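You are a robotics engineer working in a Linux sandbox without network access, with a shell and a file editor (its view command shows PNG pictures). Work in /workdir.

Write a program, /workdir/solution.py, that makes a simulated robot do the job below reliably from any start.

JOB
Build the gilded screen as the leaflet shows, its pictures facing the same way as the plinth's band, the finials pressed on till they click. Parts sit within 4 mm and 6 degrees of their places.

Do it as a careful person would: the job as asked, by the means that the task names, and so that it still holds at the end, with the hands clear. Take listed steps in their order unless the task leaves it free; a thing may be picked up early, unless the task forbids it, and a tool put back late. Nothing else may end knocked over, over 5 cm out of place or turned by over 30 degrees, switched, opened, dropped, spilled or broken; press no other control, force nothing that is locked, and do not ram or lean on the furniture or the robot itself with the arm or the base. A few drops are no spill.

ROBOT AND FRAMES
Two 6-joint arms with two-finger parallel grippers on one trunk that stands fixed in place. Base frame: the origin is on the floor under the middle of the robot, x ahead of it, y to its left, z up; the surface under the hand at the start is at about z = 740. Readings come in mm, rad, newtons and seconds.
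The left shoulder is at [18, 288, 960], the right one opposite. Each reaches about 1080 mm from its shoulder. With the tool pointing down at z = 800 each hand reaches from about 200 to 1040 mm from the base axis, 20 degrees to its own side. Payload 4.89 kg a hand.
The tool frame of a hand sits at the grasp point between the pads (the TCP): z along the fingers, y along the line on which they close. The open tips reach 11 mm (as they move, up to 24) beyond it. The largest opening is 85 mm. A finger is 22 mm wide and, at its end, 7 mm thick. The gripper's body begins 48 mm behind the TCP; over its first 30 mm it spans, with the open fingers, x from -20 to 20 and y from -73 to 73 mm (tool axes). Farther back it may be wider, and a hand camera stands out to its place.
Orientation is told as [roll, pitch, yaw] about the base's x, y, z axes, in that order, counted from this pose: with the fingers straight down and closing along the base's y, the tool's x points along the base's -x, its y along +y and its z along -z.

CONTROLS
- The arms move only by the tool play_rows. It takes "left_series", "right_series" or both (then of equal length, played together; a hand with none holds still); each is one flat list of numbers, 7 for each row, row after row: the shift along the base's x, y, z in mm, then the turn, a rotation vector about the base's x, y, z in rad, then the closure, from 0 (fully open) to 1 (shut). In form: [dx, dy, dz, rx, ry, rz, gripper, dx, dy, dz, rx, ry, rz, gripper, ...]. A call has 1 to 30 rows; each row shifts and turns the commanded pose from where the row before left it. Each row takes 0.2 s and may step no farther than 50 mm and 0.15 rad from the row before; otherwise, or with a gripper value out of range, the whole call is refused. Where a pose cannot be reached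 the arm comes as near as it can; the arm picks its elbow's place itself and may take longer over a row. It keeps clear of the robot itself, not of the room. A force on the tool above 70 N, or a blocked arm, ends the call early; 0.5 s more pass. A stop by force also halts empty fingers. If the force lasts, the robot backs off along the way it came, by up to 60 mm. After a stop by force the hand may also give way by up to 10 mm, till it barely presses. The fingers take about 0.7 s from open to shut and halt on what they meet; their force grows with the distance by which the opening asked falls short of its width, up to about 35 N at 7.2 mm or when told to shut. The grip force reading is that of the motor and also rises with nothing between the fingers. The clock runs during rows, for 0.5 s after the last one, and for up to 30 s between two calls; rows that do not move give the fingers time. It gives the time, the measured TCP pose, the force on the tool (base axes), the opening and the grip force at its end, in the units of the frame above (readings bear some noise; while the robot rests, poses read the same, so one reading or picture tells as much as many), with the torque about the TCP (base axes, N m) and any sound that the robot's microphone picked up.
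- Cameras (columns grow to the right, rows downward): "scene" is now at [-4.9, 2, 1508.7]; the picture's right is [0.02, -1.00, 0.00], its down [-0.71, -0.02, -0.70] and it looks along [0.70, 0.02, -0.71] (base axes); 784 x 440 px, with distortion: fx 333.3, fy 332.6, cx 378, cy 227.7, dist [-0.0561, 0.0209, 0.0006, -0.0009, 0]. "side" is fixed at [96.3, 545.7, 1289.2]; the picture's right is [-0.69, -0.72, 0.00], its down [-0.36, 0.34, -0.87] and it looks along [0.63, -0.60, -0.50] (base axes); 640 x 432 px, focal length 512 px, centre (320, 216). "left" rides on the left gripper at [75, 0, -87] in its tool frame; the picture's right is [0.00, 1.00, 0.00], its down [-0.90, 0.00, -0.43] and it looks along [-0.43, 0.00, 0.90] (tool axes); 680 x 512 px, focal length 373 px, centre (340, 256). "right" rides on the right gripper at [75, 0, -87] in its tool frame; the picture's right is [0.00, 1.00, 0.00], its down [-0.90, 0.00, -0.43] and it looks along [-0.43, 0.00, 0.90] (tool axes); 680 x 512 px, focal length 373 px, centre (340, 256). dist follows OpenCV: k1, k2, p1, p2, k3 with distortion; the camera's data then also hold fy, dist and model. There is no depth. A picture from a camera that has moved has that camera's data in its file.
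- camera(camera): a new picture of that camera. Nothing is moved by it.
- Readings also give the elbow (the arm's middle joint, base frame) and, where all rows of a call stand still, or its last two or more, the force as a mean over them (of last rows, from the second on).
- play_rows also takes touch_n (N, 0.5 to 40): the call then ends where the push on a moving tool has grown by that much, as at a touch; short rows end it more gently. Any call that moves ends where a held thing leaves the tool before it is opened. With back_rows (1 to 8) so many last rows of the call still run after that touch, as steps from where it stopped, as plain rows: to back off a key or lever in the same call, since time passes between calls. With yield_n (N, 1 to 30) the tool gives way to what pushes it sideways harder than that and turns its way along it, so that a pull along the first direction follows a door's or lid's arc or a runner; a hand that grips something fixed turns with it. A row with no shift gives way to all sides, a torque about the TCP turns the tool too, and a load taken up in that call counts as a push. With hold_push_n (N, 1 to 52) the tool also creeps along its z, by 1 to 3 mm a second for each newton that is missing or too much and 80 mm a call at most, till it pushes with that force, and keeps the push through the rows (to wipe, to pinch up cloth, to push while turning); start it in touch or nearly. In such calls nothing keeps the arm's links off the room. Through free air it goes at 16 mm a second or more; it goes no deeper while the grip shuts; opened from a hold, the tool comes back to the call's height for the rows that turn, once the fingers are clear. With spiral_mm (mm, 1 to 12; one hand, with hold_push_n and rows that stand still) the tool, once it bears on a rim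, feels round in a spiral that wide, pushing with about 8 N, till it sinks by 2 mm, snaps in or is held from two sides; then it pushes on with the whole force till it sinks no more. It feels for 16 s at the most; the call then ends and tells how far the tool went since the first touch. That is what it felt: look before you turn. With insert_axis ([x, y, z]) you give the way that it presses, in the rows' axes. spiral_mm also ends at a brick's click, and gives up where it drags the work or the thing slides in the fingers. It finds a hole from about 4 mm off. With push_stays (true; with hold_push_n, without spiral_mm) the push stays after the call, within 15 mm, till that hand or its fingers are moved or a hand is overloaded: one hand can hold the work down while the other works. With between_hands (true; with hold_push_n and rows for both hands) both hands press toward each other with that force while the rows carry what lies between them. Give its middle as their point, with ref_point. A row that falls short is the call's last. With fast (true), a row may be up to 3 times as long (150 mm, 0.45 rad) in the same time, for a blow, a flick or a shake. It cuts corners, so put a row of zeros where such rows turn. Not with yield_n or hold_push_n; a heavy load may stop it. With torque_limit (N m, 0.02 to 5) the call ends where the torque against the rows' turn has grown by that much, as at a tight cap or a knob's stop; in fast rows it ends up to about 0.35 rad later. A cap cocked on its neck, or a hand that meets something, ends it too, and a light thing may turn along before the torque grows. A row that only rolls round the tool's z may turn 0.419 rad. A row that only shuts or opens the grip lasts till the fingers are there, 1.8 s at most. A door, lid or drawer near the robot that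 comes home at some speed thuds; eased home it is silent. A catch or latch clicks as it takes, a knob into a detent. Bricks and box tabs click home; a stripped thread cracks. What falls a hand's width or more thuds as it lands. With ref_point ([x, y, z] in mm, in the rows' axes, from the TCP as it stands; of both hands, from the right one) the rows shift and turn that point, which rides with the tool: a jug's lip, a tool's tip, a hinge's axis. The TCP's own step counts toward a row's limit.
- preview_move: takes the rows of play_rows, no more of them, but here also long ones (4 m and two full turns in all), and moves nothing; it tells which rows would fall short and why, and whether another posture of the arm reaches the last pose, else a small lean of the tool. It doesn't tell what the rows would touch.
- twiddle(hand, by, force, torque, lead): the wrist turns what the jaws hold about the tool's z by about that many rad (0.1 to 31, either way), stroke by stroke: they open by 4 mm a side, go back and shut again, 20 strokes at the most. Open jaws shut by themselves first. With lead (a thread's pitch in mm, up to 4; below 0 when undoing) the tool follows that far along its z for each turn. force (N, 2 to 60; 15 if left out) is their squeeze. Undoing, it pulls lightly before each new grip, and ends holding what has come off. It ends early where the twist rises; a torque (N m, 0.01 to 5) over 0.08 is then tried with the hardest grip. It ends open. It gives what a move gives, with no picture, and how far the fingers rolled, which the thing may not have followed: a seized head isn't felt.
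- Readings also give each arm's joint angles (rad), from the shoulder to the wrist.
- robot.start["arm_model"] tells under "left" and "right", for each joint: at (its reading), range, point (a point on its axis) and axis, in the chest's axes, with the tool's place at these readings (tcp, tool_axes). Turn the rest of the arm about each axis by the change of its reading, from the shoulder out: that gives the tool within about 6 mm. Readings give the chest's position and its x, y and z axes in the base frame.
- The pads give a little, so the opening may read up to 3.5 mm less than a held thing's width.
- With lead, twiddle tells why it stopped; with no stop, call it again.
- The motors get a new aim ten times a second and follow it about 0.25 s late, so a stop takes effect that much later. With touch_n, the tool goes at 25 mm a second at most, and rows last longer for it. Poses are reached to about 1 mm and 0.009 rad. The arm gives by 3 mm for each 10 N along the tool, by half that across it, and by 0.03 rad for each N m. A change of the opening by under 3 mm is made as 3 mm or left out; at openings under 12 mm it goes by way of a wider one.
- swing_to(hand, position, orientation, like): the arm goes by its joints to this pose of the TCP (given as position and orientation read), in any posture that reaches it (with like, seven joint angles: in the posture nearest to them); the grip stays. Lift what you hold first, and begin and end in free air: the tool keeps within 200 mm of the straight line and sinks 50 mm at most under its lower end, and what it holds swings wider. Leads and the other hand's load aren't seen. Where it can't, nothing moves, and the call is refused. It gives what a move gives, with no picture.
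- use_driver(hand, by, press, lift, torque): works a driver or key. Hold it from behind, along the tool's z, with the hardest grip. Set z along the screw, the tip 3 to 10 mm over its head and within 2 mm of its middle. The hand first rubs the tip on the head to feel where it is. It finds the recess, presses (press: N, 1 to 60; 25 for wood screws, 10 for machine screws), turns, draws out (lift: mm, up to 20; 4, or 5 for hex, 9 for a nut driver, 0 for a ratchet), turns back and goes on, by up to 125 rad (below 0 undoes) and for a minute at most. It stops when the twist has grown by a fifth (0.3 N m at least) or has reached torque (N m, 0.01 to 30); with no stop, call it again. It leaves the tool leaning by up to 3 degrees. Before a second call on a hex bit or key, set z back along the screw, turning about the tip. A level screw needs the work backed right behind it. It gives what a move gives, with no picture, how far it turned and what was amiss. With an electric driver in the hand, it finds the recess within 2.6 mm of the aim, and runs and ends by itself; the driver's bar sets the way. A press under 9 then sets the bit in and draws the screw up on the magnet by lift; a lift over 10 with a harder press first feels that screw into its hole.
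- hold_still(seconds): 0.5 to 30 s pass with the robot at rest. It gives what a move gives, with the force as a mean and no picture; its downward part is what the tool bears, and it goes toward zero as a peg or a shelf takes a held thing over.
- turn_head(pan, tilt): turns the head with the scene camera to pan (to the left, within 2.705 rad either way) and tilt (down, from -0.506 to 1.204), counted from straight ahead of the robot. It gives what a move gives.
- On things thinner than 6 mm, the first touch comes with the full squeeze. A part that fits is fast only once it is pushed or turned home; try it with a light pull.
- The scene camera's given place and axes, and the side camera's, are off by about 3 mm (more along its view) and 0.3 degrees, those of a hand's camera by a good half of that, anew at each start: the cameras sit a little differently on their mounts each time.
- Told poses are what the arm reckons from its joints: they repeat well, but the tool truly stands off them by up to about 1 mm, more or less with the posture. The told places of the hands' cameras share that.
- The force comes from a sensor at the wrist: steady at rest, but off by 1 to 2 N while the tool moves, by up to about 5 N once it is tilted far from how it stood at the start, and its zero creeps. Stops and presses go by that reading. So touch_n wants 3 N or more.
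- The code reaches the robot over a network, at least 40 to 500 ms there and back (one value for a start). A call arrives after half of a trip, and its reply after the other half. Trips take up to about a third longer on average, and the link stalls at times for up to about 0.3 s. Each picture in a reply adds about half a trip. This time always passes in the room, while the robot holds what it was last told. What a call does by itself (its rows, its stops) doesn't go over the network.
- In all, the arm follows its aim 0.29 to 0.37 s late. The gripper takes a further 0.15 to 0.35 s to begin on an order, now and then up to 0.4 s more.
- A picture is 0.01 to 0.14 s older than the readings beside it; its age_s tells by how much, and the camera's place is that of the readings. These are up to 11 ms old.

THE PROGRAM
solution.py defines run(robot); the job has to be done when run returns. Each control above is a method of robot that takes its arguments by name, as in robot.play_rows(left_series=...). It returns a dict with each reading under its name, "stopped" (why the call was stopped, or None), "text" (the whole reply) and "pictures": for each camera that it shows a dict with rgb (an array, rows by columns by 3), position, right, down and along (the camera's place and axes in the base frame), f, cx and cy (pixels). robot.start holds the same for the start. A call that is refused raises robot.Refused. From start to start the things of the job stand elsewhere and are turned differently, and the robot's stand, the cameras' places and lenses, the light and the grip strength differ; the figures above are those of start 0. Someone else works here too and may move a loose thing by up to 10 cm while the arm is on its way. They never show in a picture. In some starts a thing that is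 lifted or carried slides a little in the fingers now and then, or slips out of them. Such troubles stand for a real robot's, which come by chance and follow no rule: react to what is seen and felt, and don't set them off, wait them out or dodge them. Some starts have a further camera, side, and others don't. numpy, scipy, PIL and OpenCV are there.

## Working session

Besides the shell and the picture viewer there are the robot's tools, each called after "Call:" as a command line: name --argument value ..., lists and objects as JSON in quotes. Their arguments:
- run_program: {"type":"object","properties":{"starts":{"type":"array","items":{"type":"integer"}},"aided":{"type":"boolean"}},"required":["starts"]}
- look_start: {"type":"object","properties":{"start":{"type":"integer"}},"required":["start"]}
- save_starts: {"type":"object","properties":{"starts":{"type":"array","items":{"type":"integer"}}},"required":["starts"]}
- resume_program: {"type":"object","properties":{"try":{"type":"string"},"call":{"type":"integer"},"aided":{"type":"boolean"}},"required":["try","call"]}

Start 0 reads:
time_s: 0.0
left_position: [546.0, 125.2, 1056.7]
left_orientation: [0.0, 0.0, -0.002]
left_wrist_force: [0.0, 0.0, 0.0]
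left_torque: [0.0, 0.0, 0.0]
left_width: 85.2
left_finger_force: 0.0
left_joint angles: [0.307, 0.162, 0.0, 1.616, 1.78, 1.571, 0.305]
left_elbow: [123.1, 393.0, 1379.1]
right_position: [561.1, -308.6, 1039.7]
right_orientation: [0.0, 0.0, 0.0]
right_wrist_force: [0.0, 0.0, 0.0]
right_torque: [0.0, 0.0, 0.0]
right_width: 85.2
right_finger_force: 0.1
right_joint angles: [-0.045, 0.04, 0.0, 1.796, 1.838, 1.571, -0.044]
right_elbow: [77.1, -413.9, 1385.0]
chest position: [0.1, -0.1, 960.2]
chest axes: [[1.0, 0.0, 0.0], [0.0, 1.0, 0.0], [0.0, 0.0, 1.0]]
head pan, tilt: [0.024, 0.789]
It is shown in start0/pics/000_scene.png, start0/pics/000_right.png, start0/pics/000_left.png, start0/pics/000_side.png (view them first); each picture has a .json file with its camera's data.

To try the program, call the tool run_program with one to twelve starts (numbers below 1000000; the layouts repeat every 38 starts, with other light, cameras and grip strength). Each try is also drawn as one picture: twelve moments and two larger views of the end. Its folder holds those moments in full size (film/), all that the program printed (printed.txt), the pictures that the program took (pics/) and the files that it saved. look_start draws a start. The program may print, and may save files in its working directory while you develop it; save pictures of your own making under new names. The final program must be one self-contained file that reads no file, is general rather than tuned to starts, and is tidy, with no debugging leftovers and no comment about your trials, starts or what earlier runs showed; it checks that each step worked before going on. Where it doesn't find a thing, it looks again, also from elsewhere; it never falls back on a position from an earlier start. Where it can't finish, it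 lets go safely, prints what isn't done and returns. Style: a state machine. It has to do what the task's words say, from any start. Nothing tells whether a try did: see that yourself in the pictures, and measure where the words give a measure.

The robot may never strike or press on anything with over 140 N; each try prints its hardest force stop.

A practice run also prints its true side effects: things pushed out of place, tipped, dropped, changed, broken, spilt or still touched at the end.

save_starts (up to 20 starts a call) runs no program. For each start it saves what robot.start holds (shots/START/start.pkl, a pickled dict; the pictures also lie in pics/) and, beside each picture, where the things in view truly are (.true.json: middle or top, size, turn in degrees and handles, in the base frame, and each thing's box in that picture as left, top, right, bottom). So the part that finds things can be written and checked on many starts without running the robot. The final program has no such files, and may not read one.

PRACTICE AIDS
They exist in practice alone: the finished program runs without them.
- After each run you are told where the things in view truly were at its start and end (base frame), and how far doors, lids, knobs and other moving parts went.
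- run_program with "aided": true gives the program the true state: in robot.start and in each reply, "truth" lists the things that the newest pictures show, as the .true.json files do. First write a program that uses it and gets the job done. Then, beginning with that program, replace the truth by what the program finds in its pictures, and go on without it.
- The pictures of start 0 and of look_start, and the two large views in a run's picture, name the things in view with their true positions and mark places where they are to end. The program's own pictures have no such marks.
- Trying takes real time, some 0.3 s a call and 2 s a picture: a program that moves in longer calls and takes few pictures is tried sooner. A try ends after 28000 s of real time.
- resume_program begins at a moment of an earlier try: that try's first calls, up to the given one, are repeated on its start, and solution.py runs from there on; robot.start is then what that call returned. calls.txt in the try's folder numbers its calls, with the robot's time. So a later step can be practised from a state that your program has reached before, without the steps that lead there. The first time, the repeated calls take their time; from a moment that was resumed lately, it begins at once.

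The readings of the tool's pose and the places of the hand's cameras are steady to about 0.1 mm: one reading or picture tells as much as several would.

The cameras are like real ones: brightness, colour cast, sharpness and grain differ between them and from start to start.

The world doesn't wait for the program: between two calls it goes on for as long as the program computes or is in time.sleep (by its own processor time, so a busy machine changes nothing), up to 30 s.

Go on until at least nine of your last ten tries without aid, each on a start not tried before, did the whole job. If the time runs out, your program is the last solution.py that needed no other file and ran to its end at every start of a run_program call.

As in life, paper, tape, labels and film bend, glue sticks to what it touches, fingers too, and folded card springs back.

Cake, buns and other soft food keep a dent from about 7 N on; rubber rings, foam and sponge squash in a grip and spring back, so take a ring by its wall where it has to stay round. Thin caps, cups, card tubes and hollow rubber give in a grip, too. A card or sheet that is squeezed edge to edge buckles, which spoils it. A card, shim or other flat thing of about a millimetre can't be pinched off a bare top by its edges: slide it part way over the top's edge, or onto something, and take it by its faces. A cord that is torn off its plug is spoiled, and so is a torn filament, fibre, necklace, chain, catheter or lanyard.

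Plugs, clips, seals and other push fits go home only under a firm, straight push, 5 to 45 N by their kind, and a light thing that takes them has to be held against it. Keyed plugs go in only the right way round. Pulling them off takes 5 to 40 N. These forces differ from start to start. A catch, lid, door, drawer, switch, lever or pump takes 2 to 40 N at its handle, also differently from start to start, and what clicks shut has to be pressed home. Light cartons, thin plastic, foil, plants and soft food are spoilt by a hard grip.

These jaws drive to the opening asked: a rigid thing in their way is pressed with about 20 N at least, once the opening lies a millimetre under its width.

```bash
cd /workdir; ls -laR . | head -50; cat start0/pics/*.json; nproc; python3 -V; pip list 2>/dev/null | head -50
```

```text
.:
total 16
drwxr-xr-x  4 agent agent 4096 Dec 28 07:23 .
drwxr-xr-x 22 root  root  4096 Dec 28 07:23 ..
drwxr-xr-x  2 agent agent 4096 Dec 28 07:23 pics
drwxr-xr-x  3 agent agent 4096 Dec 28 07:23 start0

./pics:
total 8
drwxr-xr-x 2 agent agent 4096 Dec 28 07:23 .
drwxr-xr-x 4 agent agent 4096 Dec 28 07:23 ..

./start0:
total 12
drwxr-xr-x 3 agent agent 4096 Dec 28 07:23 .
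drwxr-xr-x 4 agent agent 4096 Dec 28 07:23 ..
drwxr-xr-x 2 agent agent 4096 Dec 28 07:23 pics

./start0/pics:
total 1892
drwxr-xr-x 2 agent agent   4096 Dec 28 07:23 .
drwxr-xr-x 3 agent agent   4096 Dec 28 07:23 ..
-rw-r--r-- 1 agent agent    194 Jan  1  1970 000_left.json
-rw-r--r-- 1 agent agent 452480 Jan  1  1970 000_left.png
-rw-r--r-- 1 agent agent    194 Jan  1  1970 000_right.json
-rw-r--r-- 1 agent agent 529839 Jan  1  1970 000_right.png
-rw-r--r-- 1 agent agent    272 Jan  1  1970 000_scene.json
-rw-r--r-- 1 agent agent 445757 Jan  1  1970 000_scene.png
-rw-r--r-- 1 agent agent    196 Jan  1  1970 000_side.json
-rw-r--r-- 1 agent agent 477691 Jan  1  1970 000_side.png
{"position": [470.0, 125.2, 1144.0], "right": [0.0022, 1.0, 0.0004], "down": [0.9024, -0.0022, 0.4309], "along": [0.4309, -0.0006, -0.9024], "f": 373.3, "cx": 340.0, "cy": 256.0, "age_s": 0.115}{"position": [485.8, -308.3, 1127.3], "right": [0.0019, 1.0, 0.0006], "down": [0.9025, -0.002, 0.4309], "along": [0.4309, -0.0003, -0.9025], "f": 373.3, "cx": 340.0, "cy": 256.0, "age_s": 0.114}{"position": [-4.9, 2.0, 1508.7], "right": [0.0239, -0.9997, 0.0], "down": [-0.7094, -0.0169, -0.7046], "along": [0.7044, 0.0168, -0.7096], "f": 333.3, "cx": 378.0, "cy": 227.7, "fy": 332.6, "dist": [-0.0561, 0.0209, 0.0006, -0.0009, 0], "model": "radial", "age_s": 0.106}{"position": [96.3, 545.7, 1289.2], "right": [-0.6896, -0.7242, 0.0], "down": [-0.3601, 0.3429, -0.8676], "along": [0.6283, -0.5983, -0.4972], "f": 511.7, "cx": 320.0, "cy": 216.0, "age_s": 0.097}2
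Python 3.13.15
```

View /workdir/start0/pics/000_scene.png

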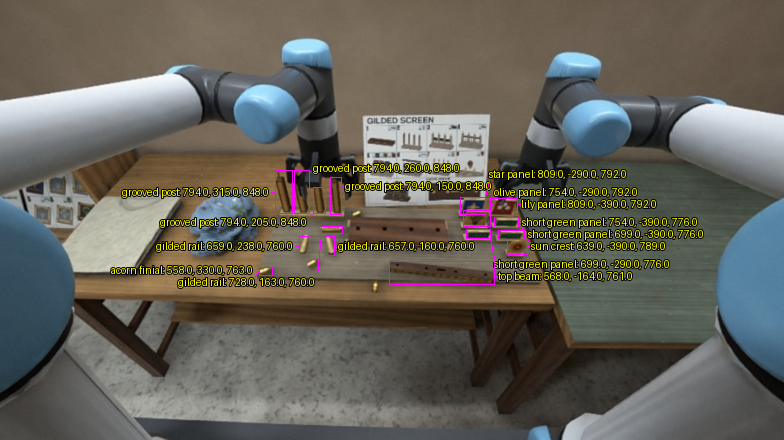

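View /workdir/start0/pics/000_right.png

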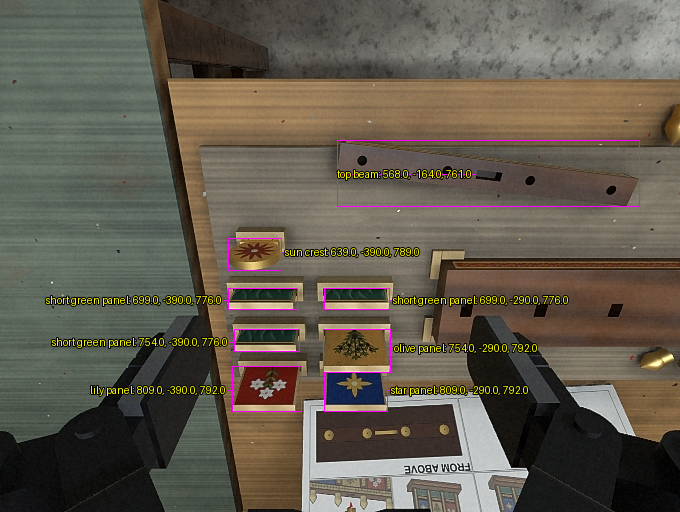

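View /workdir/start0/pics/000_left.png

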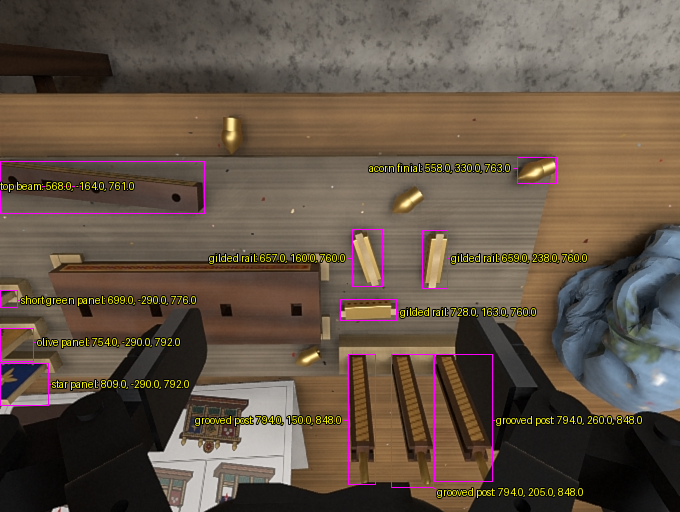

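View /workdir/start0/pics/000_side.png

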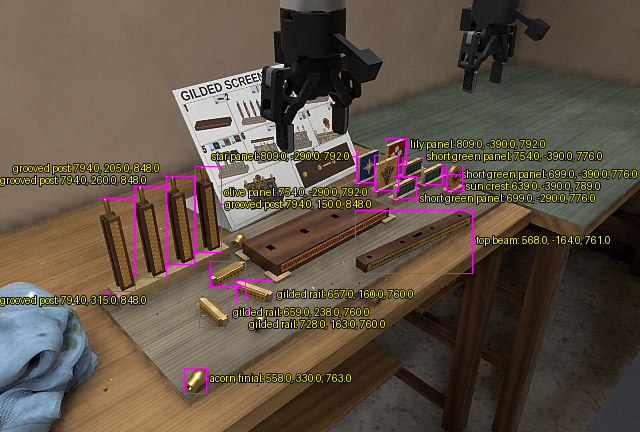

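Call:
save_starts --starts '[0,1,2,3,4,5,6,7,8,9,10,11,12,13,14,15,16,17,18,19]'

```text
shots/0: start.pkl, pics/000_scene.true.json, pics/000_right.true.json, pics/000_left.true.json, pics/000_side.true.json
shots/1: start.pkl, pics/000_scene.true.json, pics/000_right.true.json, pics/000_left.true.json, pics/000_side.true.json
shots/2: start.pkl, pics/000_scene.true.json, pics/000_right.true.json, pics/000_left.true.json, pics/000_side.true.json
shots/3: start.pkl, pics/000_scene.true.json, pics/000_right.true.json, pics/000_left.true.json, pics/000_side.true.json
shots/4: start.pkl, pics/000_scene.true.json, pics/000_right.true.json, pics/000_left.true.json, pics/000_side.true.json
shots/5: start.pkl, pics/000_scene.true.json, pics/000_right.true.json, pics/000_left.true.json, pics/000_side.true.json
shots/6: start.pkl, pics/000_scene.true.json, pics/000_right.true.json, pics/000_left.true.json, pics/000_side.true.json
shots/7: start.pkl, pics/000_scene.true.json, pics/000_right.true.json, pics/000_left.true.json, pics/000_side.true.json
shots/8: start.pkl, pics/000_scene.true.json, pics/000_right.true.json, pics/000_left.true.json, pics/000_side.true.json
shots/9: start.pkl, pics/000_scene.true.json, pics/000_right.true.json, pics/000_left.true.json, pics/000_side.true.json
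shots/10: start.pkl, pics/000_scene.true.json, pics/000_right.true.json, pics/000_left.true.json, pics/000_side.true.json
shots/11: start.pkl, pics/000_scene.true.json, pics/000_right.true.json, pics/000_left.true.json, pics/000_side.true.json
shots/12: start.pkl, pics/000_scene.true.json, pics/000_right.true.json, pics/000_left.true.json, pics/000_side.true.json
shots/13: start.pkl, pics/000_scene.true.json, pics/000_right.true.json, pics/000_left.true.json, pics/000_side.true.json
shots/14: start.pkl, pics/000_scene.true.json, pics/000_right.true.json, pics/000_left.true.json, pics/000_side.true.json
shots/15: start.pkl, pics/000_scene.true.json, pics/000_right.true.json, pics/000_left.true.json, pics/000_side.true.json
shots/16: start.pkl, pics/000_scene.true.json, pics/000_right.true.json, pics/000_left.true.json, pics/000_side.true.json
shots/17: start.pkl, pics/000_scene.true.json, pics/000_right.true.json, pics/000_left.true.json, pics/000_side.true.json
shots/18: start.pkl, pics/000_scene.true.json, pics/000_right.true.json, pics/000_left.true.json, pics/000_side.true.json
shots/19: start.pkl, pics/000_scene.true.json, pics/000_right.true.json, pics/000_left.true.json, pics/000_side.true.json
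```

Call:
save_starts --starts '[20,21,22,23,24,25,26,27,28,29,30,31,32,33,34,35,36,37]'

```text
shots/20: start.pkl, pics/000_scene.true.json, pics/000_right.true.json, pics/000_left.true.json, pics/000_side.true.json
shots/21: start.pkl, pics/000_scene.true.json, pics/000_right.true.json, pics/000_left.true.json, pics/000_side.true.json
shots/22: start.pkl, pics/000_scene.true.json, pics/000_right.true.json, pics/000_left.true.json, pics/000_side.true.json
shots/23: start.pkl, pics/000_scene.true.json, pics/000_right.true.json, pics/000_left.true.json, pics/000_side.true.json
shots/24: start.pkl, pics/000_scene.true.json, pics/000_right.true.json, pics/000_left.true.json, pics/000_side.true.json
shots/25: start.pkl, pics/000_scene.true.json, pics/000_right.true.json, pics/000_left.true.json, pics/000_side.true.json
shots/26: start.pkl, pics/000_scene.true.json, pics/000_right.true.json, pics/000_left.true.json, pics/000_side.true.json
shots/27: start.pkl, pics/000_scene.true.json, pics/000_right.true.json, pics/000_left.true.json, pics/000_side.true.json
shots/28: start.pkl, pics/000_scene.true.json, pics/000_right.true.json, pics/000_left.true.json, pics/000_side.true.json
shots/29: start.pkl, pics/000_scene.true.json, pics/000_right.true.json, pics/000_left.true.json, pics/000_side.true.json
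shots/30: start.pkl, pics/000_scene.true.json, pics/000_right.true.json, pics/000_left.true.json, pics/000_side.true.json
shots/31: start.pkl, pics/000_scene.true.json, pics/000_right.true.json, pics/000_left.true.json, pics/000_side.true.json
shots/32: start.pkl, pics/000_scene.true.json, pics/000_right.true.json, pics/000_left.true.json, pics/000_side.true.json
shots/33: start.pkl, pics/000_scene.true.json, pics/000_right.true.json, pics/000_left.true.json, pics/000_side.true.json
shots/34: start.pkl, pics/000_scene.true.json, pics/000_right.true.json, pics/000_left.true.json, pics/000_side.true.json
shots/35: start.pkl, pics/000_scene.true.json, pics/000_right.true.json, pics/000_left.true.json, pics/000_side.true.json
shots/36: start.pkl, pics/000_scene.true.json, pics/000_right.true.json, pics/000_left.true.json, pics/000_side.true.json
shots/37: start.pkl, pics/000_scene.true.json, pics/000_right.true.json, pics/000_left.true.json, pics/000_side.true.json
```

```bash
cd /workdir; ls -R shots/0; cat shots/0/pics/000_scene.true.json; echo; cat shots/0/pics/000_left.true.json; python3 -c "
import pickle
s=pickle.load(open('shots/0/start.pkl','rb'))
for k,v in s.items():
    if k=='pictures':
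        for c,p in v.items(): print(c,{a:(b if a!='rgb' else b.shape) for a,b in p.items()})
    else: print(k,v)
"
```

```text
shots/0:
pics
start.pkl

shots/0/pics:
000_left.json
000_left.png
000_left.true.json
000_right.json
000_right.png
000_right.true.json
000_scene.json
000_scene.png
000_scene.true.json
000_side.json
000_side.png
000_side.true.json
{"time_s": 0.0, "things": [{"name": "grooved post", "centre": [794.0, 315.0, 848.0], "size": [22.0, 22.0, 180.0], "yaw": -90.0, "tilt": 0, "foot_top_z": [758.0, 938.0], "box": [275, 170, 292, 213]}, {"name": "grooved post", "centre": [794.0, 260.0, 848.0], "size": [22.0, 22.0, 180.0], "yaw": -90.0, "tilt": 0, "foot_top_z": [758.0, 938.0], "box": [294, 170, 309, 213]}, {"name": "grooved post", "centre": [794.0, 205.0, 848.0], "size": [22.0, 22.0, 180.0], "yaw": -90.0, "tilt": 0, "foot_top_z": [758.0, 938.0], "box": [313, 187, 325, 213]}, {"name": "grooved post", "centre": [794.0, 150.0, 848.0], "size": [22.0, 22.0, 180.0], "yaw": -90.0, "tilt": 0, "foot_top_z": [758.0, 938.0], "box": [330, 177, 341, 214]}, {"name": "short green panel", "centre": [754.0, -390.0, 776.0], "size": [68.0, 8.0, 40.0], "yaw": -90.0, "tilt": 0, "foot_top_z": [756.0, 796.0], "box": [494, 217, 518, 227]}, {"name": "gilded rail", "centre": [657.0, 160.0, 760.0], "size": [68.0, 18.0, 16.0], "yaw": -162.0, "tilt": 0, "foot_top_z": [752.0, 768.0], "box": [325, 236, 334, 255]}, {"name": "short green panel", "centre": [699.0, -290.0, 776.0], "size": [68.0, 8.0, 40.0], "yaw": -90.0, "tilt": 0, "foot_top_z": [756.0, 796.0], "box": [466, 229, 490, 238]}, {"name": "gilded rail", "centre": [659.0, 238.0, 760.0], "size": [68.0, 18.0, 16.0], "yaw": 178.0, "tilt": 0, "foot_top_z": [752.0, 768.0], "box": [299, 236, 309, 255]}, {"name": "short green panel", "centre":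 [699.0, -390.0, 776.0], "size": [68.0, 8.0, 40.0], "yaw": -90.0, "tilt": 0, "foot_top_z": [756.0, 796.0], "box": [498, 230, 524, 239]}, {"name": "gilded rail", "centre": [728.0, 163.0, 760.0], "size": [68.0, 18.0, 16.0], "yaw": -87.0, "tilt": 0, "foot_top_z": [752.0, 768.0], "box": [321, 226, 342, 233]}, {"name": "lily panel", "centre": [809.0, -390.0, 792.0], "size": [68.0, 8.0, 73.0], "yaw": -90.0, "tilt": 0, "foot_top_z": [756.0, 829.0], "box": [490, 198, 517, 215]}, {"name": "olive panel", "centre": [754.0, -290.0, 792.0], "size": [68.0, 8.0, 73.0], "yaw": -90.0, "tilt": 0, "foot_top_z": [756.0, 829.0], "box": [463, 210, 490, 226]}, {"name": "star panel", "centre": [809.0, -290.0, 792.0], "size": [68.0, 8.0, 73.0], "yaw": -90.0, "tilt": 0, "foot_top_z": [756.0, 829.0], "box": [460, 197, 485, 214]}, {"name": "top beam", "centre": [568.0, -164.0, 761.0], "size": [290.0, 28.0, 18.0], "yaw": -97.0, "tilt": 0, "foot_top_z": [752.0, 770.0], "box": [389, 261, 494, 284]}, {"name": "sun crest", "centre": [639.0, -390.0, 789.0], "size": [50.0, 8.0, 66.0], "yaw": -90.0, "tilt": 0, "foot_top_z": [756.0, 822.0], "box": [507, 239, 527, 254]}, {"name": "acorn finial", "centre": [558.0, 330.0, 763.0], "size": [21.0, 21.0, 35.0], "yaw": 111.0, "tilt": 85, "foot_top_z": [751.0, 775.0], "box": [259, 267, 272, 275]}]}
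{"time_s": 0.0, "things": [{"name": "grooved post", "centre": [794.0, 315.0, 848.0], "size": [22.0, 22.0, 180.0], "yaw": -90.0, "tilt": 0, "foot_top_z": [758.0, 938.0]}, {"name": "grooved post", "centre": [794.0, 260.0, 848.0], "size": [22.0, 22.0, 180.0], "yaw": -90.0, "tilt": 0, "foot_top_z": [758.0, 938.0], "box": [434, 354, 492, 481]}, {"name": "grooved post", "centre": [794.0, 205.0, 848.0], "size": [22.0, 22.0, 180.0], "yaw": -90.0, "tilt": 0, "foot_top_z": [758.0, 938.0], "box": [391, 354, 433, 487]}, {"name": "grooved post", "centre": [794.0, 150.0, 848.0], "size": [22.0, 22.0, 180.0], "yaw": -90.0, "tilt": 0, "foot_top_z": [758.0, 938.0], "box": [348, 354, 375, 484]}, {"name": "short green panel", "centre": [754.0, -390.0, 776.0], "size": [68.0, 8.0, 40.0], "yaw": -90.0, "tilt": 0, "foot_top_z": [756.0, 796.0]}, {"name": "gilded rail", "centre": [657.0, 160.0, 760.0], "size": [68.0, 18.0, 16.0], "yaw": -162.0, "tilt": 0, "foot_top_z": [752.0, 768.0], "box": [352, 229, 382, 286]}, {"name": "short green panel", "centre": [699.0, -290.0, 776.0], "size": [68.0, 8.0, 40.0], "yaw": -90.0, "tilt": 0, "foot_top_z": [756.0, 796.0], "box": [0, 290, 17, 307]}, {"name": "gilded rail", "centre": [659.0, 238.0, 760.0], "size": [68.0, 18.0, 16.0], "yaw": 178.0, "tilt": 0, "foot_top_z": [752.0, 768.0], "box": [422, 230, 447, 288]}, {"name": "short green panel", "centre": [699.0, -390.0, 776.0], "size": [68.0, 8.0, 40.0], "yaw": -90.0, "tilt": 0, "foot_top_z": [756.0, 796.0]}, {"name": "gilded rail", "centre": [728.0, 163.0, 760.0], "size": [68.0, 18.0, 16.0], "yaw": -87.0, "tilt": 0, "foot_top_z": [752.0, 768.0], "box": [340, 299, 396, 320]}, {"name": "lily panel", "centre": [809.0, -390.0, 792.0], "size": [68.0, 8.0, 73.0], "yaw": -90.0, "tilt": 0, "foot_top_z": [756.0, 829.0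]}, {"name": "olive panel", "centre": [754.0, -290.0, 792.0], "size": [68.0, 8.0, 73.0], "yaw": -90.0, "tilt": 0, "foot_top_z": [756.0, 829.0], "box": [0, 328, 33, 361]}, {"name": "star panel", "centre": [809.0, -290.0, 792.0], "size": [68.0, 8.0, 73.0], "yaw": -90.0, "tilt": 0, "foot_top_z": [756.0, 829.0], "box": [0, 363, 48, 405]}, {"name": "top beam", "centre": [568.0, -164.0, 761.0], "size": [290.0, 28.0, 18.0], "yaw": -97.0, "tilt": 0, "foot_top_z": [752.0, 770.0], "box": [0, 161, 204, 213]}, {"name": "sun crest", "centre": [639.0, -390.0, 789.0], "size": [50.0, 8.0, 66.0], "yaw": -90.0, "tilt": 0, "foot_top_z": [756.0, 822.0]}, {"name": "acorn finial", "centre": [558.0, 330.0, 763.0], "size": [21.0, 21.0, 35.0], "yaw": 111.0, "tilt": 85, "foot_top_z": [751.0, 775.0], "box": [517, 157, 556, 183]}]}stopped None
text time_s: 0.0
left_position: [546.0, 125.2, 1056.7]
left_orientation: [0.0, 0.0, -0.002]
left_wrist_force: [0.0, 0.0, 0.0]
left_torque: [0.0, 0.0, 0.0]
left_width: 85.2
left_finger_force: 0.0
left_joint angles: [0.307, 0.162, 0.0, 1.616, 1.78, 1.571, 0.305]
left_elbow: [123.1, 393.0, 1379.1]
right_position: [561.1, -308.6, 1039.7]
right_orientation: [0.0, 0.0, 0.0]
right_wrist_force: [0.0, 0.0, 0.0]
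right_torque: [0.0, 0.0, 0.0]
right_width: 85.2
right_finger_force: 0.1
right_joint angles: [-0.045, 0.04, 0.0, 1.796, 1.838, 1.571, -0.044]
right_elbow: [77.1, -413.9, 1385.0]
chest position: [0.1, -0.1, 960.2]
chest axes: [[1.0, 0.0, 0.0], [0.0, 1.0, 0.0], [0.0, 0.0, 1.0]]
head pan, tilt: [0.024, 0.789]
time_s 0.0
left_position [546.0, 125.2, 1056.7]
left_orientation [0.0, 0.0, -0.002]
left_wrist_force [0.0, 0.0, 0.0]
left_torque [0.0, 0.0, 0.0]
left_width 85.2
left_finger_force 0.0
left_joint angles [0.307, 0.162, 0.0, 1.616, 1.78, 1.571, 0.305]
left_elbow [123.1, 393.0, 1379.1]
right_position [561.1, -308.6, 1039.7]
right_orientation [0.0, 0.0, 0.0]
right_wrist_force [0.0, 0.0, 0.0]
right_torque [0.0, 0.0, 0.0]
right_width 85.2
right_finger_force 0.1
right_joint angles [-0.045, 0.04, 0.0, 1.796, 1.838, 1.571, -0.044]
right_elbow [77.1, -413.9, 1385.0]
chest position [0.1, -0.1, 960.2]
chest axes [[1.0, 0.0, 0.0], [0.0, 1.0, 0.0], [0.0, 0.0, 1.0]]
head pan, tilt [0.024, 0.789]
scene {'position': array([  -4.9,    2. , 1508.7]), 'right': array([ 0.0239, -0.9997,  0.    ]), 'down': array([-0.7094, -0.0169, -0.7046]), 'along': array([ 0.7044,  0.0168, -0.7096]), 'f': 333.3, 'cx': 378.0, 'cy': 227.7, 'fy': 332.6, 'dist': array([-0.0561,  0.0209,  0.0006, -0.0009,  0.    ]), 'model': 'radial', 'age_s': 0.106, 'rgb': (440, 784, 3)}
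right {'position': array([ 485.8, -308.3, 1127.3]), 'right': array([1.9e-03, 1.0e+00, 6.0e-04]), 'down': array([ 0.9025, -0.002 ,  0.4309]), 'along': array([ 4.309e-01, -3.000e-04, -9.025e-01]), 'f': 373.3, 'cx': 340.0, 'cy': 256.0, 'age_s': 0.114, 'rgb': (512, 680, 3)}
left {'position': array([ 470. ,  125.2, 1144. ]), 'right': array([2.2e-03, 1.0e+00, 4.0e-04]), 'down': array([ 0.9024, -0.0022,  0.4309]), 'along': array([ 4.309e-01, -6.000e-04, -9.024e-01]), 'f': 373.3, 'cx': 340.0, 'cy': 256.0, 'age_s': 0.115, 'rgb': (512, 680, 3)}
side {'position': array([  96.3,  545.7, 1289.2]), 'right': array([-0.6896, -0.7242,  0.    ]), 'down': array([-0.3601,  0.3429, -0.8676]), 'along': array([ 0.6283, -0.5983, -0.4972]), 'f': 511.7, 'cx': 320.0, 'cy': 216.0, 'age_s': 0.097, 'rgb': (432, 640, 3)}
arm_model {'left': {'at': [0.30718, 0.16232, 0.0, 1.61687, 1.78006, 1.57027, 0.30613], 'range': [[-2.96706, 2.96706], [-1.65806, 1.95477], [0.0, 0.0], [0.03491, 2.86234], [-1.15192, 4.76475], [-2.96706, 2.96706], [-3.05433, 3.05433]], 'point': [[60.0, 420.0, 0.0], [18.3, 288.5, 0.0], [18.3, 288.5, 0.0], [123.4, 392.6, 419.4], [489.0, 276.6, 338.3], [450.6, 155.6, 338.3], [546.0, 125.3, 238.4]], 'axis': [[0.0, 0.0, -1.0], [0.3023, 0.9532, 0.0], [0.0, 0.0, 0.0], [0.3023, 0.9532, 0.0], [-0.3023, -0.9532, 0.0], [0.9532, -0.3023, 0.001], [-0.0008, 0.0008, 1.0]], 'slides': [False, False, False, False, False, False, False], 'tcp': [546.1, 125.1, 96.4], 'tool_axes': [[-1.0, 0.0009, -0.0008], [0.0009, 1.0, -0.0008], [0.0008, -0.0008, -1.0]]}, 'right': {'at': [-0.04485, 0.03997, 0.0, 1.79664, 1.83731, 1.57115, -0.04451], 'range': [[-2.96706, 2.96706], [-1.65806, 1.95477], [0.0, 0.0], [0.03491, 2.86234], [-1.15192, 4.76475], [-2.96706, 2.96706], [-3.05433, 3.05433]], 'point': [[60.0, -420.0, 0.0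], [66.2, -282.1, 0.0], [66.2, -282.1, 0.0], [77.3, -413.8, 424.7], [455.1, -430.8, 321.7], [460.8, -303.9, 321.7], [560.8, -308.4, 221.8]], 'axis': [[0.0, 0.0, 1.0], [0.0449, 0.999, 0.0], [0.0, 0.0, 0.0], [0.0449, 0.999, 0.0], [-0.0449, -0.999, 0.0], [-0.999, 0.0449, -0.0008], [0.0008, -0.0004, -1.0]], 'slides': [False, False, False, False, False, False, False], 'tcp': [560.9, -308.5, 79.7], 'tool_axes': [[-1.0, 0.0004, -0.0008], [0.0004, 1.0, -0.0004], [0.0008, -0.0004, -1.0]]}}
```

```bash
cd /workdir; mkdir -p v; cat > t1.py <<'E'
import pickle,json,glob,numpy as np,cv2
for i in range(38):
    s=pickle.load(open(f'shots/{i}/start.pkl','rb'))
    print('==',i,s['left_position'],s['right_position'],s['head pan, tilt'],list(s['pictures']), s['chest position'])
    seen=set()
    for f in glob.glob(f'shots/{i}/pics/*.true.json'):
        for t in json.load(open(f))['things']:
            k=(t['name'],tuple(t['centre']),t['yaw'],t['tilt'])
            seen.add(k)
    if i<8:
        for k in sorted(seen): print('  ',k)
E
python3 t1.py
python3 -c "
import pickle,cv2,numpy as np
for c in ['scene','side','left','right']:
    s=pickle.load(open('shots/0/start.pkl','rb'))
    im=s['pictures'][c]['rgb'][:,:,::-1]
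    cv2.imwrite(f'v/s0_{c}.png',cv2.resize(im,None,fx=2,fy=2,interpolation=cv2.INTER_CUBIC))
"
```

```text
== 0 [546.0, 125.2, 1056.7] [561.1, -308.6, 1039.7] [0.024, 0.789] ['scene', 'right', 'left', 'side'] [0.1, -0.1, 960.2]
   ('acorn finial', (558.0, 330.0, 763.0), 111.0, 85)
   ('gilded rail', (657.0, 160.0, 760.0), -162.0, 0)
   ('gilded rail', (659.0, 238.0, 760.0), 178.0, 0)
   ('gilded rail', (728.0, 163.0, 760.0), -87.0, 0)
   ('grooved post', (794.0, 150.0, 848.0), -90.0, 0)
   ('grooved post', (794.0, 205.0, 848.0), -90.0, 0)
   ('grooved post', (794.0, 260.0, 848.0), -90.0, 0)
   ('grooved post', (794.0, 315.0, 848.0), -90.0, 0)
   ('lily panel', (809.0, -390.0, 792.0), -90.0, 0)
   ('olive panel', (754.0, -290.0, 792.0), -90.0, 0)
   ('short green panel', (699.0, -390.0, 776.0), -90.0, 0)
   ('short green panel', (699.0, -290.0, 776.0), -90.0, 0)
   ('short green panel', (754.0, -390.0, 776.0), -90.0, 0)
   ('star panel', (809.0, -290.0, 792.0), -90.0, 0)
   ('sun crest', (639.0, -390.0, 789.0), -90.0, 0)
   ('top beam', (568.0, -164.0, 761.0), -97.0, 0)
== 1 [653.6, 203.3, 1056.0] [632.5, -310.2, 1063.2] [-0.082, 0.824] ['scene', 'right', 'left', 'side'] [-0.0, 0.0, 959.8]
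   ('acorn finial', (522.0, 190.0, 750.0), 143.0, 85)
   ('gilded rail', (646.0, 230.0, 760.0), -42.0, 0)
   ('gilded rail', (705.0, 368.0, 756.0), 134.0, 19)
   ('gilded rail', (882.0, 316.0, 748.0), 13.0, 0)
   ('grooved post', (794.0, 150.0, 848.0), -90.0, 0)
   ('grooved post', (794.0, 205.0, 848.0), -90.0, 0)
   ('grooved post', (794.0, 260.0, 848.0), -90.0, 0)
   ('grooved post', (794.0, 315.0, 848.0), -90.0, 0)
   ('lily panel', (809.0, -390.0, 792.0), -90.0, 0)
   ('olive panel', (754.0, -290.0, 792.0), -90.0, 0)
   ('short green panel', (699.0, -390.0, 776.0), -90.0, 0)
   ('short green panel', (699.0, -290.0, 776.0), -90.0, 0)
   ('short green panel', (754.0, -390.0, 776.0), -90.0, 0)
   ('star panel', (809.0, -290.0, 792.0), -90.0, 0)
   ('sun crest', (639.0, -390.0, 789.0), -90.0, 0)
   ('top beam', (585.0, -79.0, 761.0), 91.0, 0)
== 2 [582.6, 172.4, 1038.3] [567.3, -319.6, 1086.2] [0.054, 0.768] ['scene', 'right', 'left', 'side'] [-0.1, 0.0, 959.9]
   ('acorn finial', (575.0, 300.0, 750.0), 80.0, 85)
   ('gilded rail', (676.0, 228.0, 760.0), 179.0, 0)
   ('gilded rail', (710.0, 306.0, 760.0), 137.0, 0)
   ('gilded rail', (751.0, 466.0, 748.0), -180.0, 0)
   ('grooved post', (844.0, 250.0, 848.0), -90.0, 0)
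   ('grooved post', (844.0, 305.0, 848.0), -90.0, 0)
   ('grooved post', (844.0, 360.0, 848.0), -90.0, 0)
   ('grooved post', (844.0, 415.0, 848.0), -90.0, 0)
   ('lily panel', (859.0, -290.0, 792.0), -90.0, 0)
   ('olive panel', (804.0, -190.0, 792.0), -90.0, 0)
   ('short green panel', (749.0, -290.0, 776.0), -90.0, 0)
   ('short green panel', (749.0, -190.0, 776.0), -90.0, 0)
   ('short green panel', (804.0, -290.0, 776.0), -90.0, 0)
   ('star panel', (859.0, -190.0, 792.0), -90.0, 0)
   ('sun crest', (689.0, -290.0, 789.0), -90.0, 0)
   ('top beam', (604.0, -10.0, 761.0), 86.0, 0)
== 3 [553.8, 86.8, 1089.5] [480.3, -423.0, 1045.2] [-0.113, 0.822] ['scene', 'right', 'left', 'side'] [0.2, -0.2, 960.0]
   ('acorn finial', (578.0, 177.0, 762.0), -34.0, 85)
   ('gilded rail', (621.0, 173.0, 760.0), 88.0, 0)
   ('gilded rail', (853.0, 157.0, 757.0), 47.0, 21)
   ('gilded rail', (890.0, 242.0, 748.0), -99.0, 0)
   ('grooved post', (794.0, 100.0, 848.0), -90.0, 0)
   ('grooved post', (794.0, 155.0, 848.0), -90.0, 0)
   ('grooved post', (794.0, 210.0, 848.0), -90.0, 0)
   ('grooved post', (794.0, 265.0, 848.0), -90.0, 0)
   ('lily panel', (809.0, -440.0, 792.0), -90.0, 0)
   ('olive panel', (754.0, -340.0, 792.0), -90.0, 0)
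   ('short green panel', (699.0, -440.0, 776.0), -90.0, 0)
   ('short green panel', (699.0, -340.0, 776.0), -90.0, 0)
   ('short green panel', (754.0, -440.0, 776.0), -90.0, 0)
   ('star panel', (809.0, -340.0, 792.0), -90.0, 0)
   ('sun crest', (639.0, -440.0, 789.0), -90.0, 0)
   ('top beam', (587.0, -95.0, 761.0), -90.0, 0)
== 4 [615.7, 288.9, 1077.0] [515.1, -221.7, 1092.1] [-0.031, 0.812] ['scene', 'right', 'left', 'side'] [-0.1, 0.0, 960.1]
   ('acorn finial', (580.0, 178.0, 763.0), 137.0, 85)
   ('gilded rail', (650.0, 308.0, 760.0), -149.0, 0)
   ('gilded rail', (696.0, 382.0, 760.0), -54.0, 0)
   ('gilded rail', (871.0, 305.0, 748.0), 129.0, 0)
   ('grooved post', (794.0, 200.0, 848.0), -90.0, 0)
   ('grooved post', (794.0, 255.0, 848.0), -90.0, 0)
   ('grooved post', (794.0, 310.0, 848.0), -90.0, 0)
   ('grooved post', (794.0, 365.0, 848.0), -90.0, 0)
   ('lily panel', (809.0, -340.0, 792.0), -90.0, 0)
   ('olive panel', (754.0, -240.0, 792.0), -90.0, 0)
   ('short green panel', (699.0, -340.0, 776.0), -90.0, 0)
   ('short green panel', (699.0, -240.0, 776.0), -90.0, 0)
   ('short green panel', (754.0, -340.0, 776.0), -90.0, 0)
   ('star panel', (809.0, -240.0, 792.0), -90.0, 0)
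   ('sun crest', (639.0, -340.0, 789.0), -90.0, 0)
   ('top beam', (530.0, -43.0, 757.0), -97.0, 15)
== 5 [660.9, 218.7, 1031.9] [672.6, -304.0, 1064.7] [0.077, 0.871] ['scene', 'right', 'left', 'side'] [0.1, -0.1, 960.2]
   ('acorn finial', (533.0, 119.0, 762.0), 115.0, 85)
   ('gilded rail', (522.0, 341.0, 760.0), 144.0, 0)
   ('gilded rail', (599.0, 232.0, 760.0), -48.0, 0)
   ('gilded rail', (743.0, 416.0, 757.0), 107.0, 19)
   ('grooved post', (694.0, 200.0, 848.0), -90.0, 0)
   ('grooved post', (694.0, 255.0, 848.0), -90.0, 0)
   ('grooved post', (694.0, 310.0, 848.0), -90.0, 0)
   ('grooved post', (694.0, 365.0, 848.0), -90.0, 0)
   ('lily panel', (709.0, -340.0, 792.0), -90.0, 0)
   ('olive panel', (654.0, -240.0, 792.0), -90.0, 0)
   ('short green panel', (599.0, -340.0, 776.0), -90.0, 0)
   ('short green panel', (599.0, -240.0, 776.0), -90.0, 0)
   ('short green panel', (654.0, -340.0, 776.0), -90.0, 0)
   ('star panel', (709.0, -240.0, 792.0), -90.0, 0)
   ('sun crest', (539.0, -340.0, 789.0), -90.0, 0)
   ('top beam', (447.0, -18.0, 761.0), -95.0, 0)
== 6 [541.1, 147.3, 1036.2] [516.1, -318.6, 1085.3] [-0.061, 0.838] ['scene', 'right', 'left', 'side'] [-0.2, 0.0, 960.1]
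   ('acorn finial', (532.0, 299.0, 762.0), 18.0, 85)
   ('gilded rail', (581.0, 294.0, 760.0), -114.0, 0)
   ('gilded rail', (664.0, 214.0, 760.0), -146.0, 0)
   ('gilded rail', (826.0, 330.0, 754.0), -10.0, 11)
   ('grooved post', (744.0, 150.0, 848.0), -90.0, 0)
   ('grooved post', (744.0, 205.0, 848.0), -90.0, 0)
   ('grooved post', (744.0, 260.0, 848.0), -90.0, 0)
   ('grooved post', (744.0, 315.0, 848.0), -90.0, 0)
   ('lily panel', (759.0, -390.0, 792.0), -90.0, 0)
   ('olive panel', (704.0, -290.0, 792.0), -90.0, 0)
   ('short green panel', (649.0, -390.0, 776.0), -90.0, 0)
   ('short green panel', (649.0, -290.0, 776.0), -90.0, 0)
   ('short green panel', (704.0, -390.0, 776.0), -90.0, 0)
   ('star panel', (759.0, -290.0, 792.0), -90.0, 0)
   ('sun crest', (589.0, -390.0, 789.0), -90.0, 0)
   ('top beam', (472.0, 54.0, 749.0), -90.0, 0)
== 7 [624.6, 143.9, 1030.0] [581.8, -312.6, 1061.2] [0.035, 0.791] ['scene', 'right', 'left', 'side'] [0.2, -0.0, 960.0]
   ('acorn finial', (578.0, 377.0, 750.0), 69.0, 85)
   ('gilded rail', (616.0, 178.0, 760.0), -1.0, 0)
   ('gilded rail', (702.0, 176.0, 760.0), 76.0, 0)
   ('gilded rail', (878.0, 324.0, 748.0), 115.0, 0)
   ('grooved post', (794.0, 150.0, 848.0), -90.0, 0)
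   ('grooved post', (794.0, 205.0, 848.0), -90.0, 0)
   ('grooved post', (794.0, 260.0, 848.0), -90.0, 0)
   ('grooved post', (794.0, 315.0, 848.0), -90.0, 0)
   ('lily panel', (809.0, -390.0, 792.0), -90.0, 0)
   ('olive panel', (754.0, -290.0, 792.0), -90.0, 0)
   ('short green panel', (699.0, -390.0, 776.0), -90.0, 0)
   ('short green panel', (699.0, -290.0, 776.0), -90.0, 0)
   ('short green panel', (754.0, -390.0, 776.0), -90.0, 0)
   ('star panel', (809.0, -290.0, 792.0), -90.0, 0)
   ('sun crest', (639.0, -390.0, 789.0), -90.0, 0)
   ('top beam', (572.0, -136.0, 761.0), 102.0, 0)
== 8 [593.6, 273.0, 1007.7] [526.1, -192.6, 1096.6] [0.126, 0.845] ['scene', 'right', 'left', 'side'] [-0.2, 0.0, 960.1]
== 9 [623.5, 399.6, 1050.1] [617.5, -276.8, 1053.5] [0.141, 0.899] ['scene', 'right', 'left', 'side'] [0.0, -0.1, 960.0]
== 10 [399.9, 593.0, 1033.4] [549.5, -334.5, 1048.3] [0.056, 0.763] ['scene', 'right', 'left', 'side'] [0.1, -0.2, 960.0]
== 11 [675.3, 185.0, 1015.6] [548.4, -269.7, 1089.2] [-0.042, 0.895] ['scene', 'right', 'left', 'side'] [-0.0, -0.0, 960.0]
== 12 [547.7, 279.9, 1100.2] [660.1, -278.1, 1011.4] [0.134, 0.883] ['scene', 'right', 'left', 'side'] [-0.1, -0.2, 960.1]
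== 13 [660.5, 292.7, 1055.6] [521.6, -286.9, 1085.0] [0.045, 0.915] ['scene', 'right', 'left', 'side'] [0.1, 0.0, 960.0]
== 14 [540.9, 147.0, 1025.4] [615.0, -365.3, 1089.9] [-0.094, 0.969] ['scene', 'right', 'left', 'side'] [0.1, -0.1, 960.1]
== 15 [685.3, 311.7, 1021.4] [507.7, -237.9, 1107.9] [0.108, 0.773] ['scene', 'right', 'left', 'side'] [0.0, -0.1, 960.3]
== 16 [543.3, 138.6, 1106.9] [638.4, -370.5, 1031.9] [-0.03, 0.796] ['scene', 'right', 'left', 'side'] [0.1, 0.0, 960.1]
== 17 [584.0, 271.6, 1084.4] [600.5, -229.3, 1039.0] [0.106, 0.756] ['scene', 'right', 'left', 'side'] [-0.0, 0.0, 959.9]
== 18 [559.4, 220.3, 1073.4] [688.6, -338.8, 1019.5] [0.047, 0.873] ['scene', 'right', 'left', 'side'] [0.0, 0.0, 960.0]
== 19 [539.7, 250.0, 1038.4] [533.6, -171.4, 1093.0] [0.106, 0.805] ['scene', 'right', 'left', 'side'] [0.0, 0.0, 959.9]
== 20 [585.3, 216.6, 1029.9] [521.6, -300.5, 1024.1] [0.014, 0.855] ['scene', 'right', 'left', 'side'] [0.1, 0.1, 959.9]
== 21 [539.4, 152.6, 1019.6] [683.8, -257.1, 1001.9] [0.075, 0.827] ['scene', 'right', 'left', 'side'] [0.1, 0.1, 960.0]
== 22 [625.5, 192.4, 1006.1] [649.0, -381.8, 1044.2] [-0.044, 0.771] ['scene', 'right', 'left', 'side'] [0.1, -0.2, 960.0]
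== 23 [555.4, 76.3, 1102.2] [541.2, -340.0, 1019.2] [-0.019, 0.747] ['scene', 'right', 'left', 'side'] [-0.0, -0.0, 960.1]
== 24 [546.9, 122.5, 1033.6] [653.4, -354.4, 1035.5] [-0.084, 0.84] ['scene', 'right', 'left', 'side'] [0.1, 0.1, 960.1]
== 25 [531.0, 180.0, 1103.4] [630.0, -330.2, 1099.4] [0.099, 0.806] ['scene', 'right', 'left', 'side'] [0.1, -0.1, 959.9]
== 26 [601.4, 97.3, 1038.5] [516.2, -363.6, 1051.5] [0.016, 0.747] ['scene', 'right', 'left', 'side'] [0.0, -0.0, 959.9]
== 27 [553.4, 93.1, 1027.5] [564.1, -394.2, 1010.9] [-0.049, 0.88] ['scene', 'right', 'left', 'side'] [0.1, -0.0, 960.0]
== 28 [577.5, 329.9, 1025.1] [626.6, -213.2, 1016.7] [0.035, 0.888] ['scene', 'right', 'left', 'side'] [-0.1, -0.1, 959.9]
== 29 [540.4, 147.7, 1005.5] [629.1, -315.6, 1023.8] [-0.099, 0.831] ['scene', 'right', 'left', 'side'] [0.1, 0.0, 959.9]
== 30 [662.6, 359.1, 1011.6] [563.9, -201.3, 1031.0] [0.171, 0.815] ['scene', 'right', 'left', 'side'] [0.1, 0.2, 960.1]
== 31 [533.1, 172.9, 1066.1] [574.3, -219.4, 1073.6] [0.009, 0.918] ['scene', 'right', 'left', 'side'] [0.0, 0.0, 959.9]
== 32 [542.2, 142.5, 1017.8] [523.4, -347.6, 1060.9] [-0.122, 0.869] ['scene', 'right', 'left', 'side'] [0.0, -0.1, 960.0]
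== 33 [602.8, 243.5, 1104.6] [634.4, -335.1, 1064.4] [0.075, 0.815] ['scene', 'right', 'left', 'side'] [0.0, 0.1, 959.9]
== 34 [529.1, 185.5, 1082.7] [518.5, -212.5, 1037.3] [0.106, 0.764] ['scene', 'right', 'left', 'side'] [0.0, -0.0, 960.0]
== 35 [612.8, 35.4, 1011.1] [498.8, -450.1, 1071.5] [-0.23, 0.902] ['scene', 'right', 'left', 'side'] [0.0, 0.0, 960.0]
== 36 [553.2, 90.8, 1103.8] [544.8, -347.8, 1068.0] [-0.108, 0.937] ['scene', 'right', 'left', 'side'] [-0.2, -0.1, 959.9]
== 37 [540.1, 150.7, 1012.3] [626.6, -248.3, 1006.3] [0.087, 0.817] ['scene', 'right', 'left', 'side'] [0.1, -0.0, 960.1]
```

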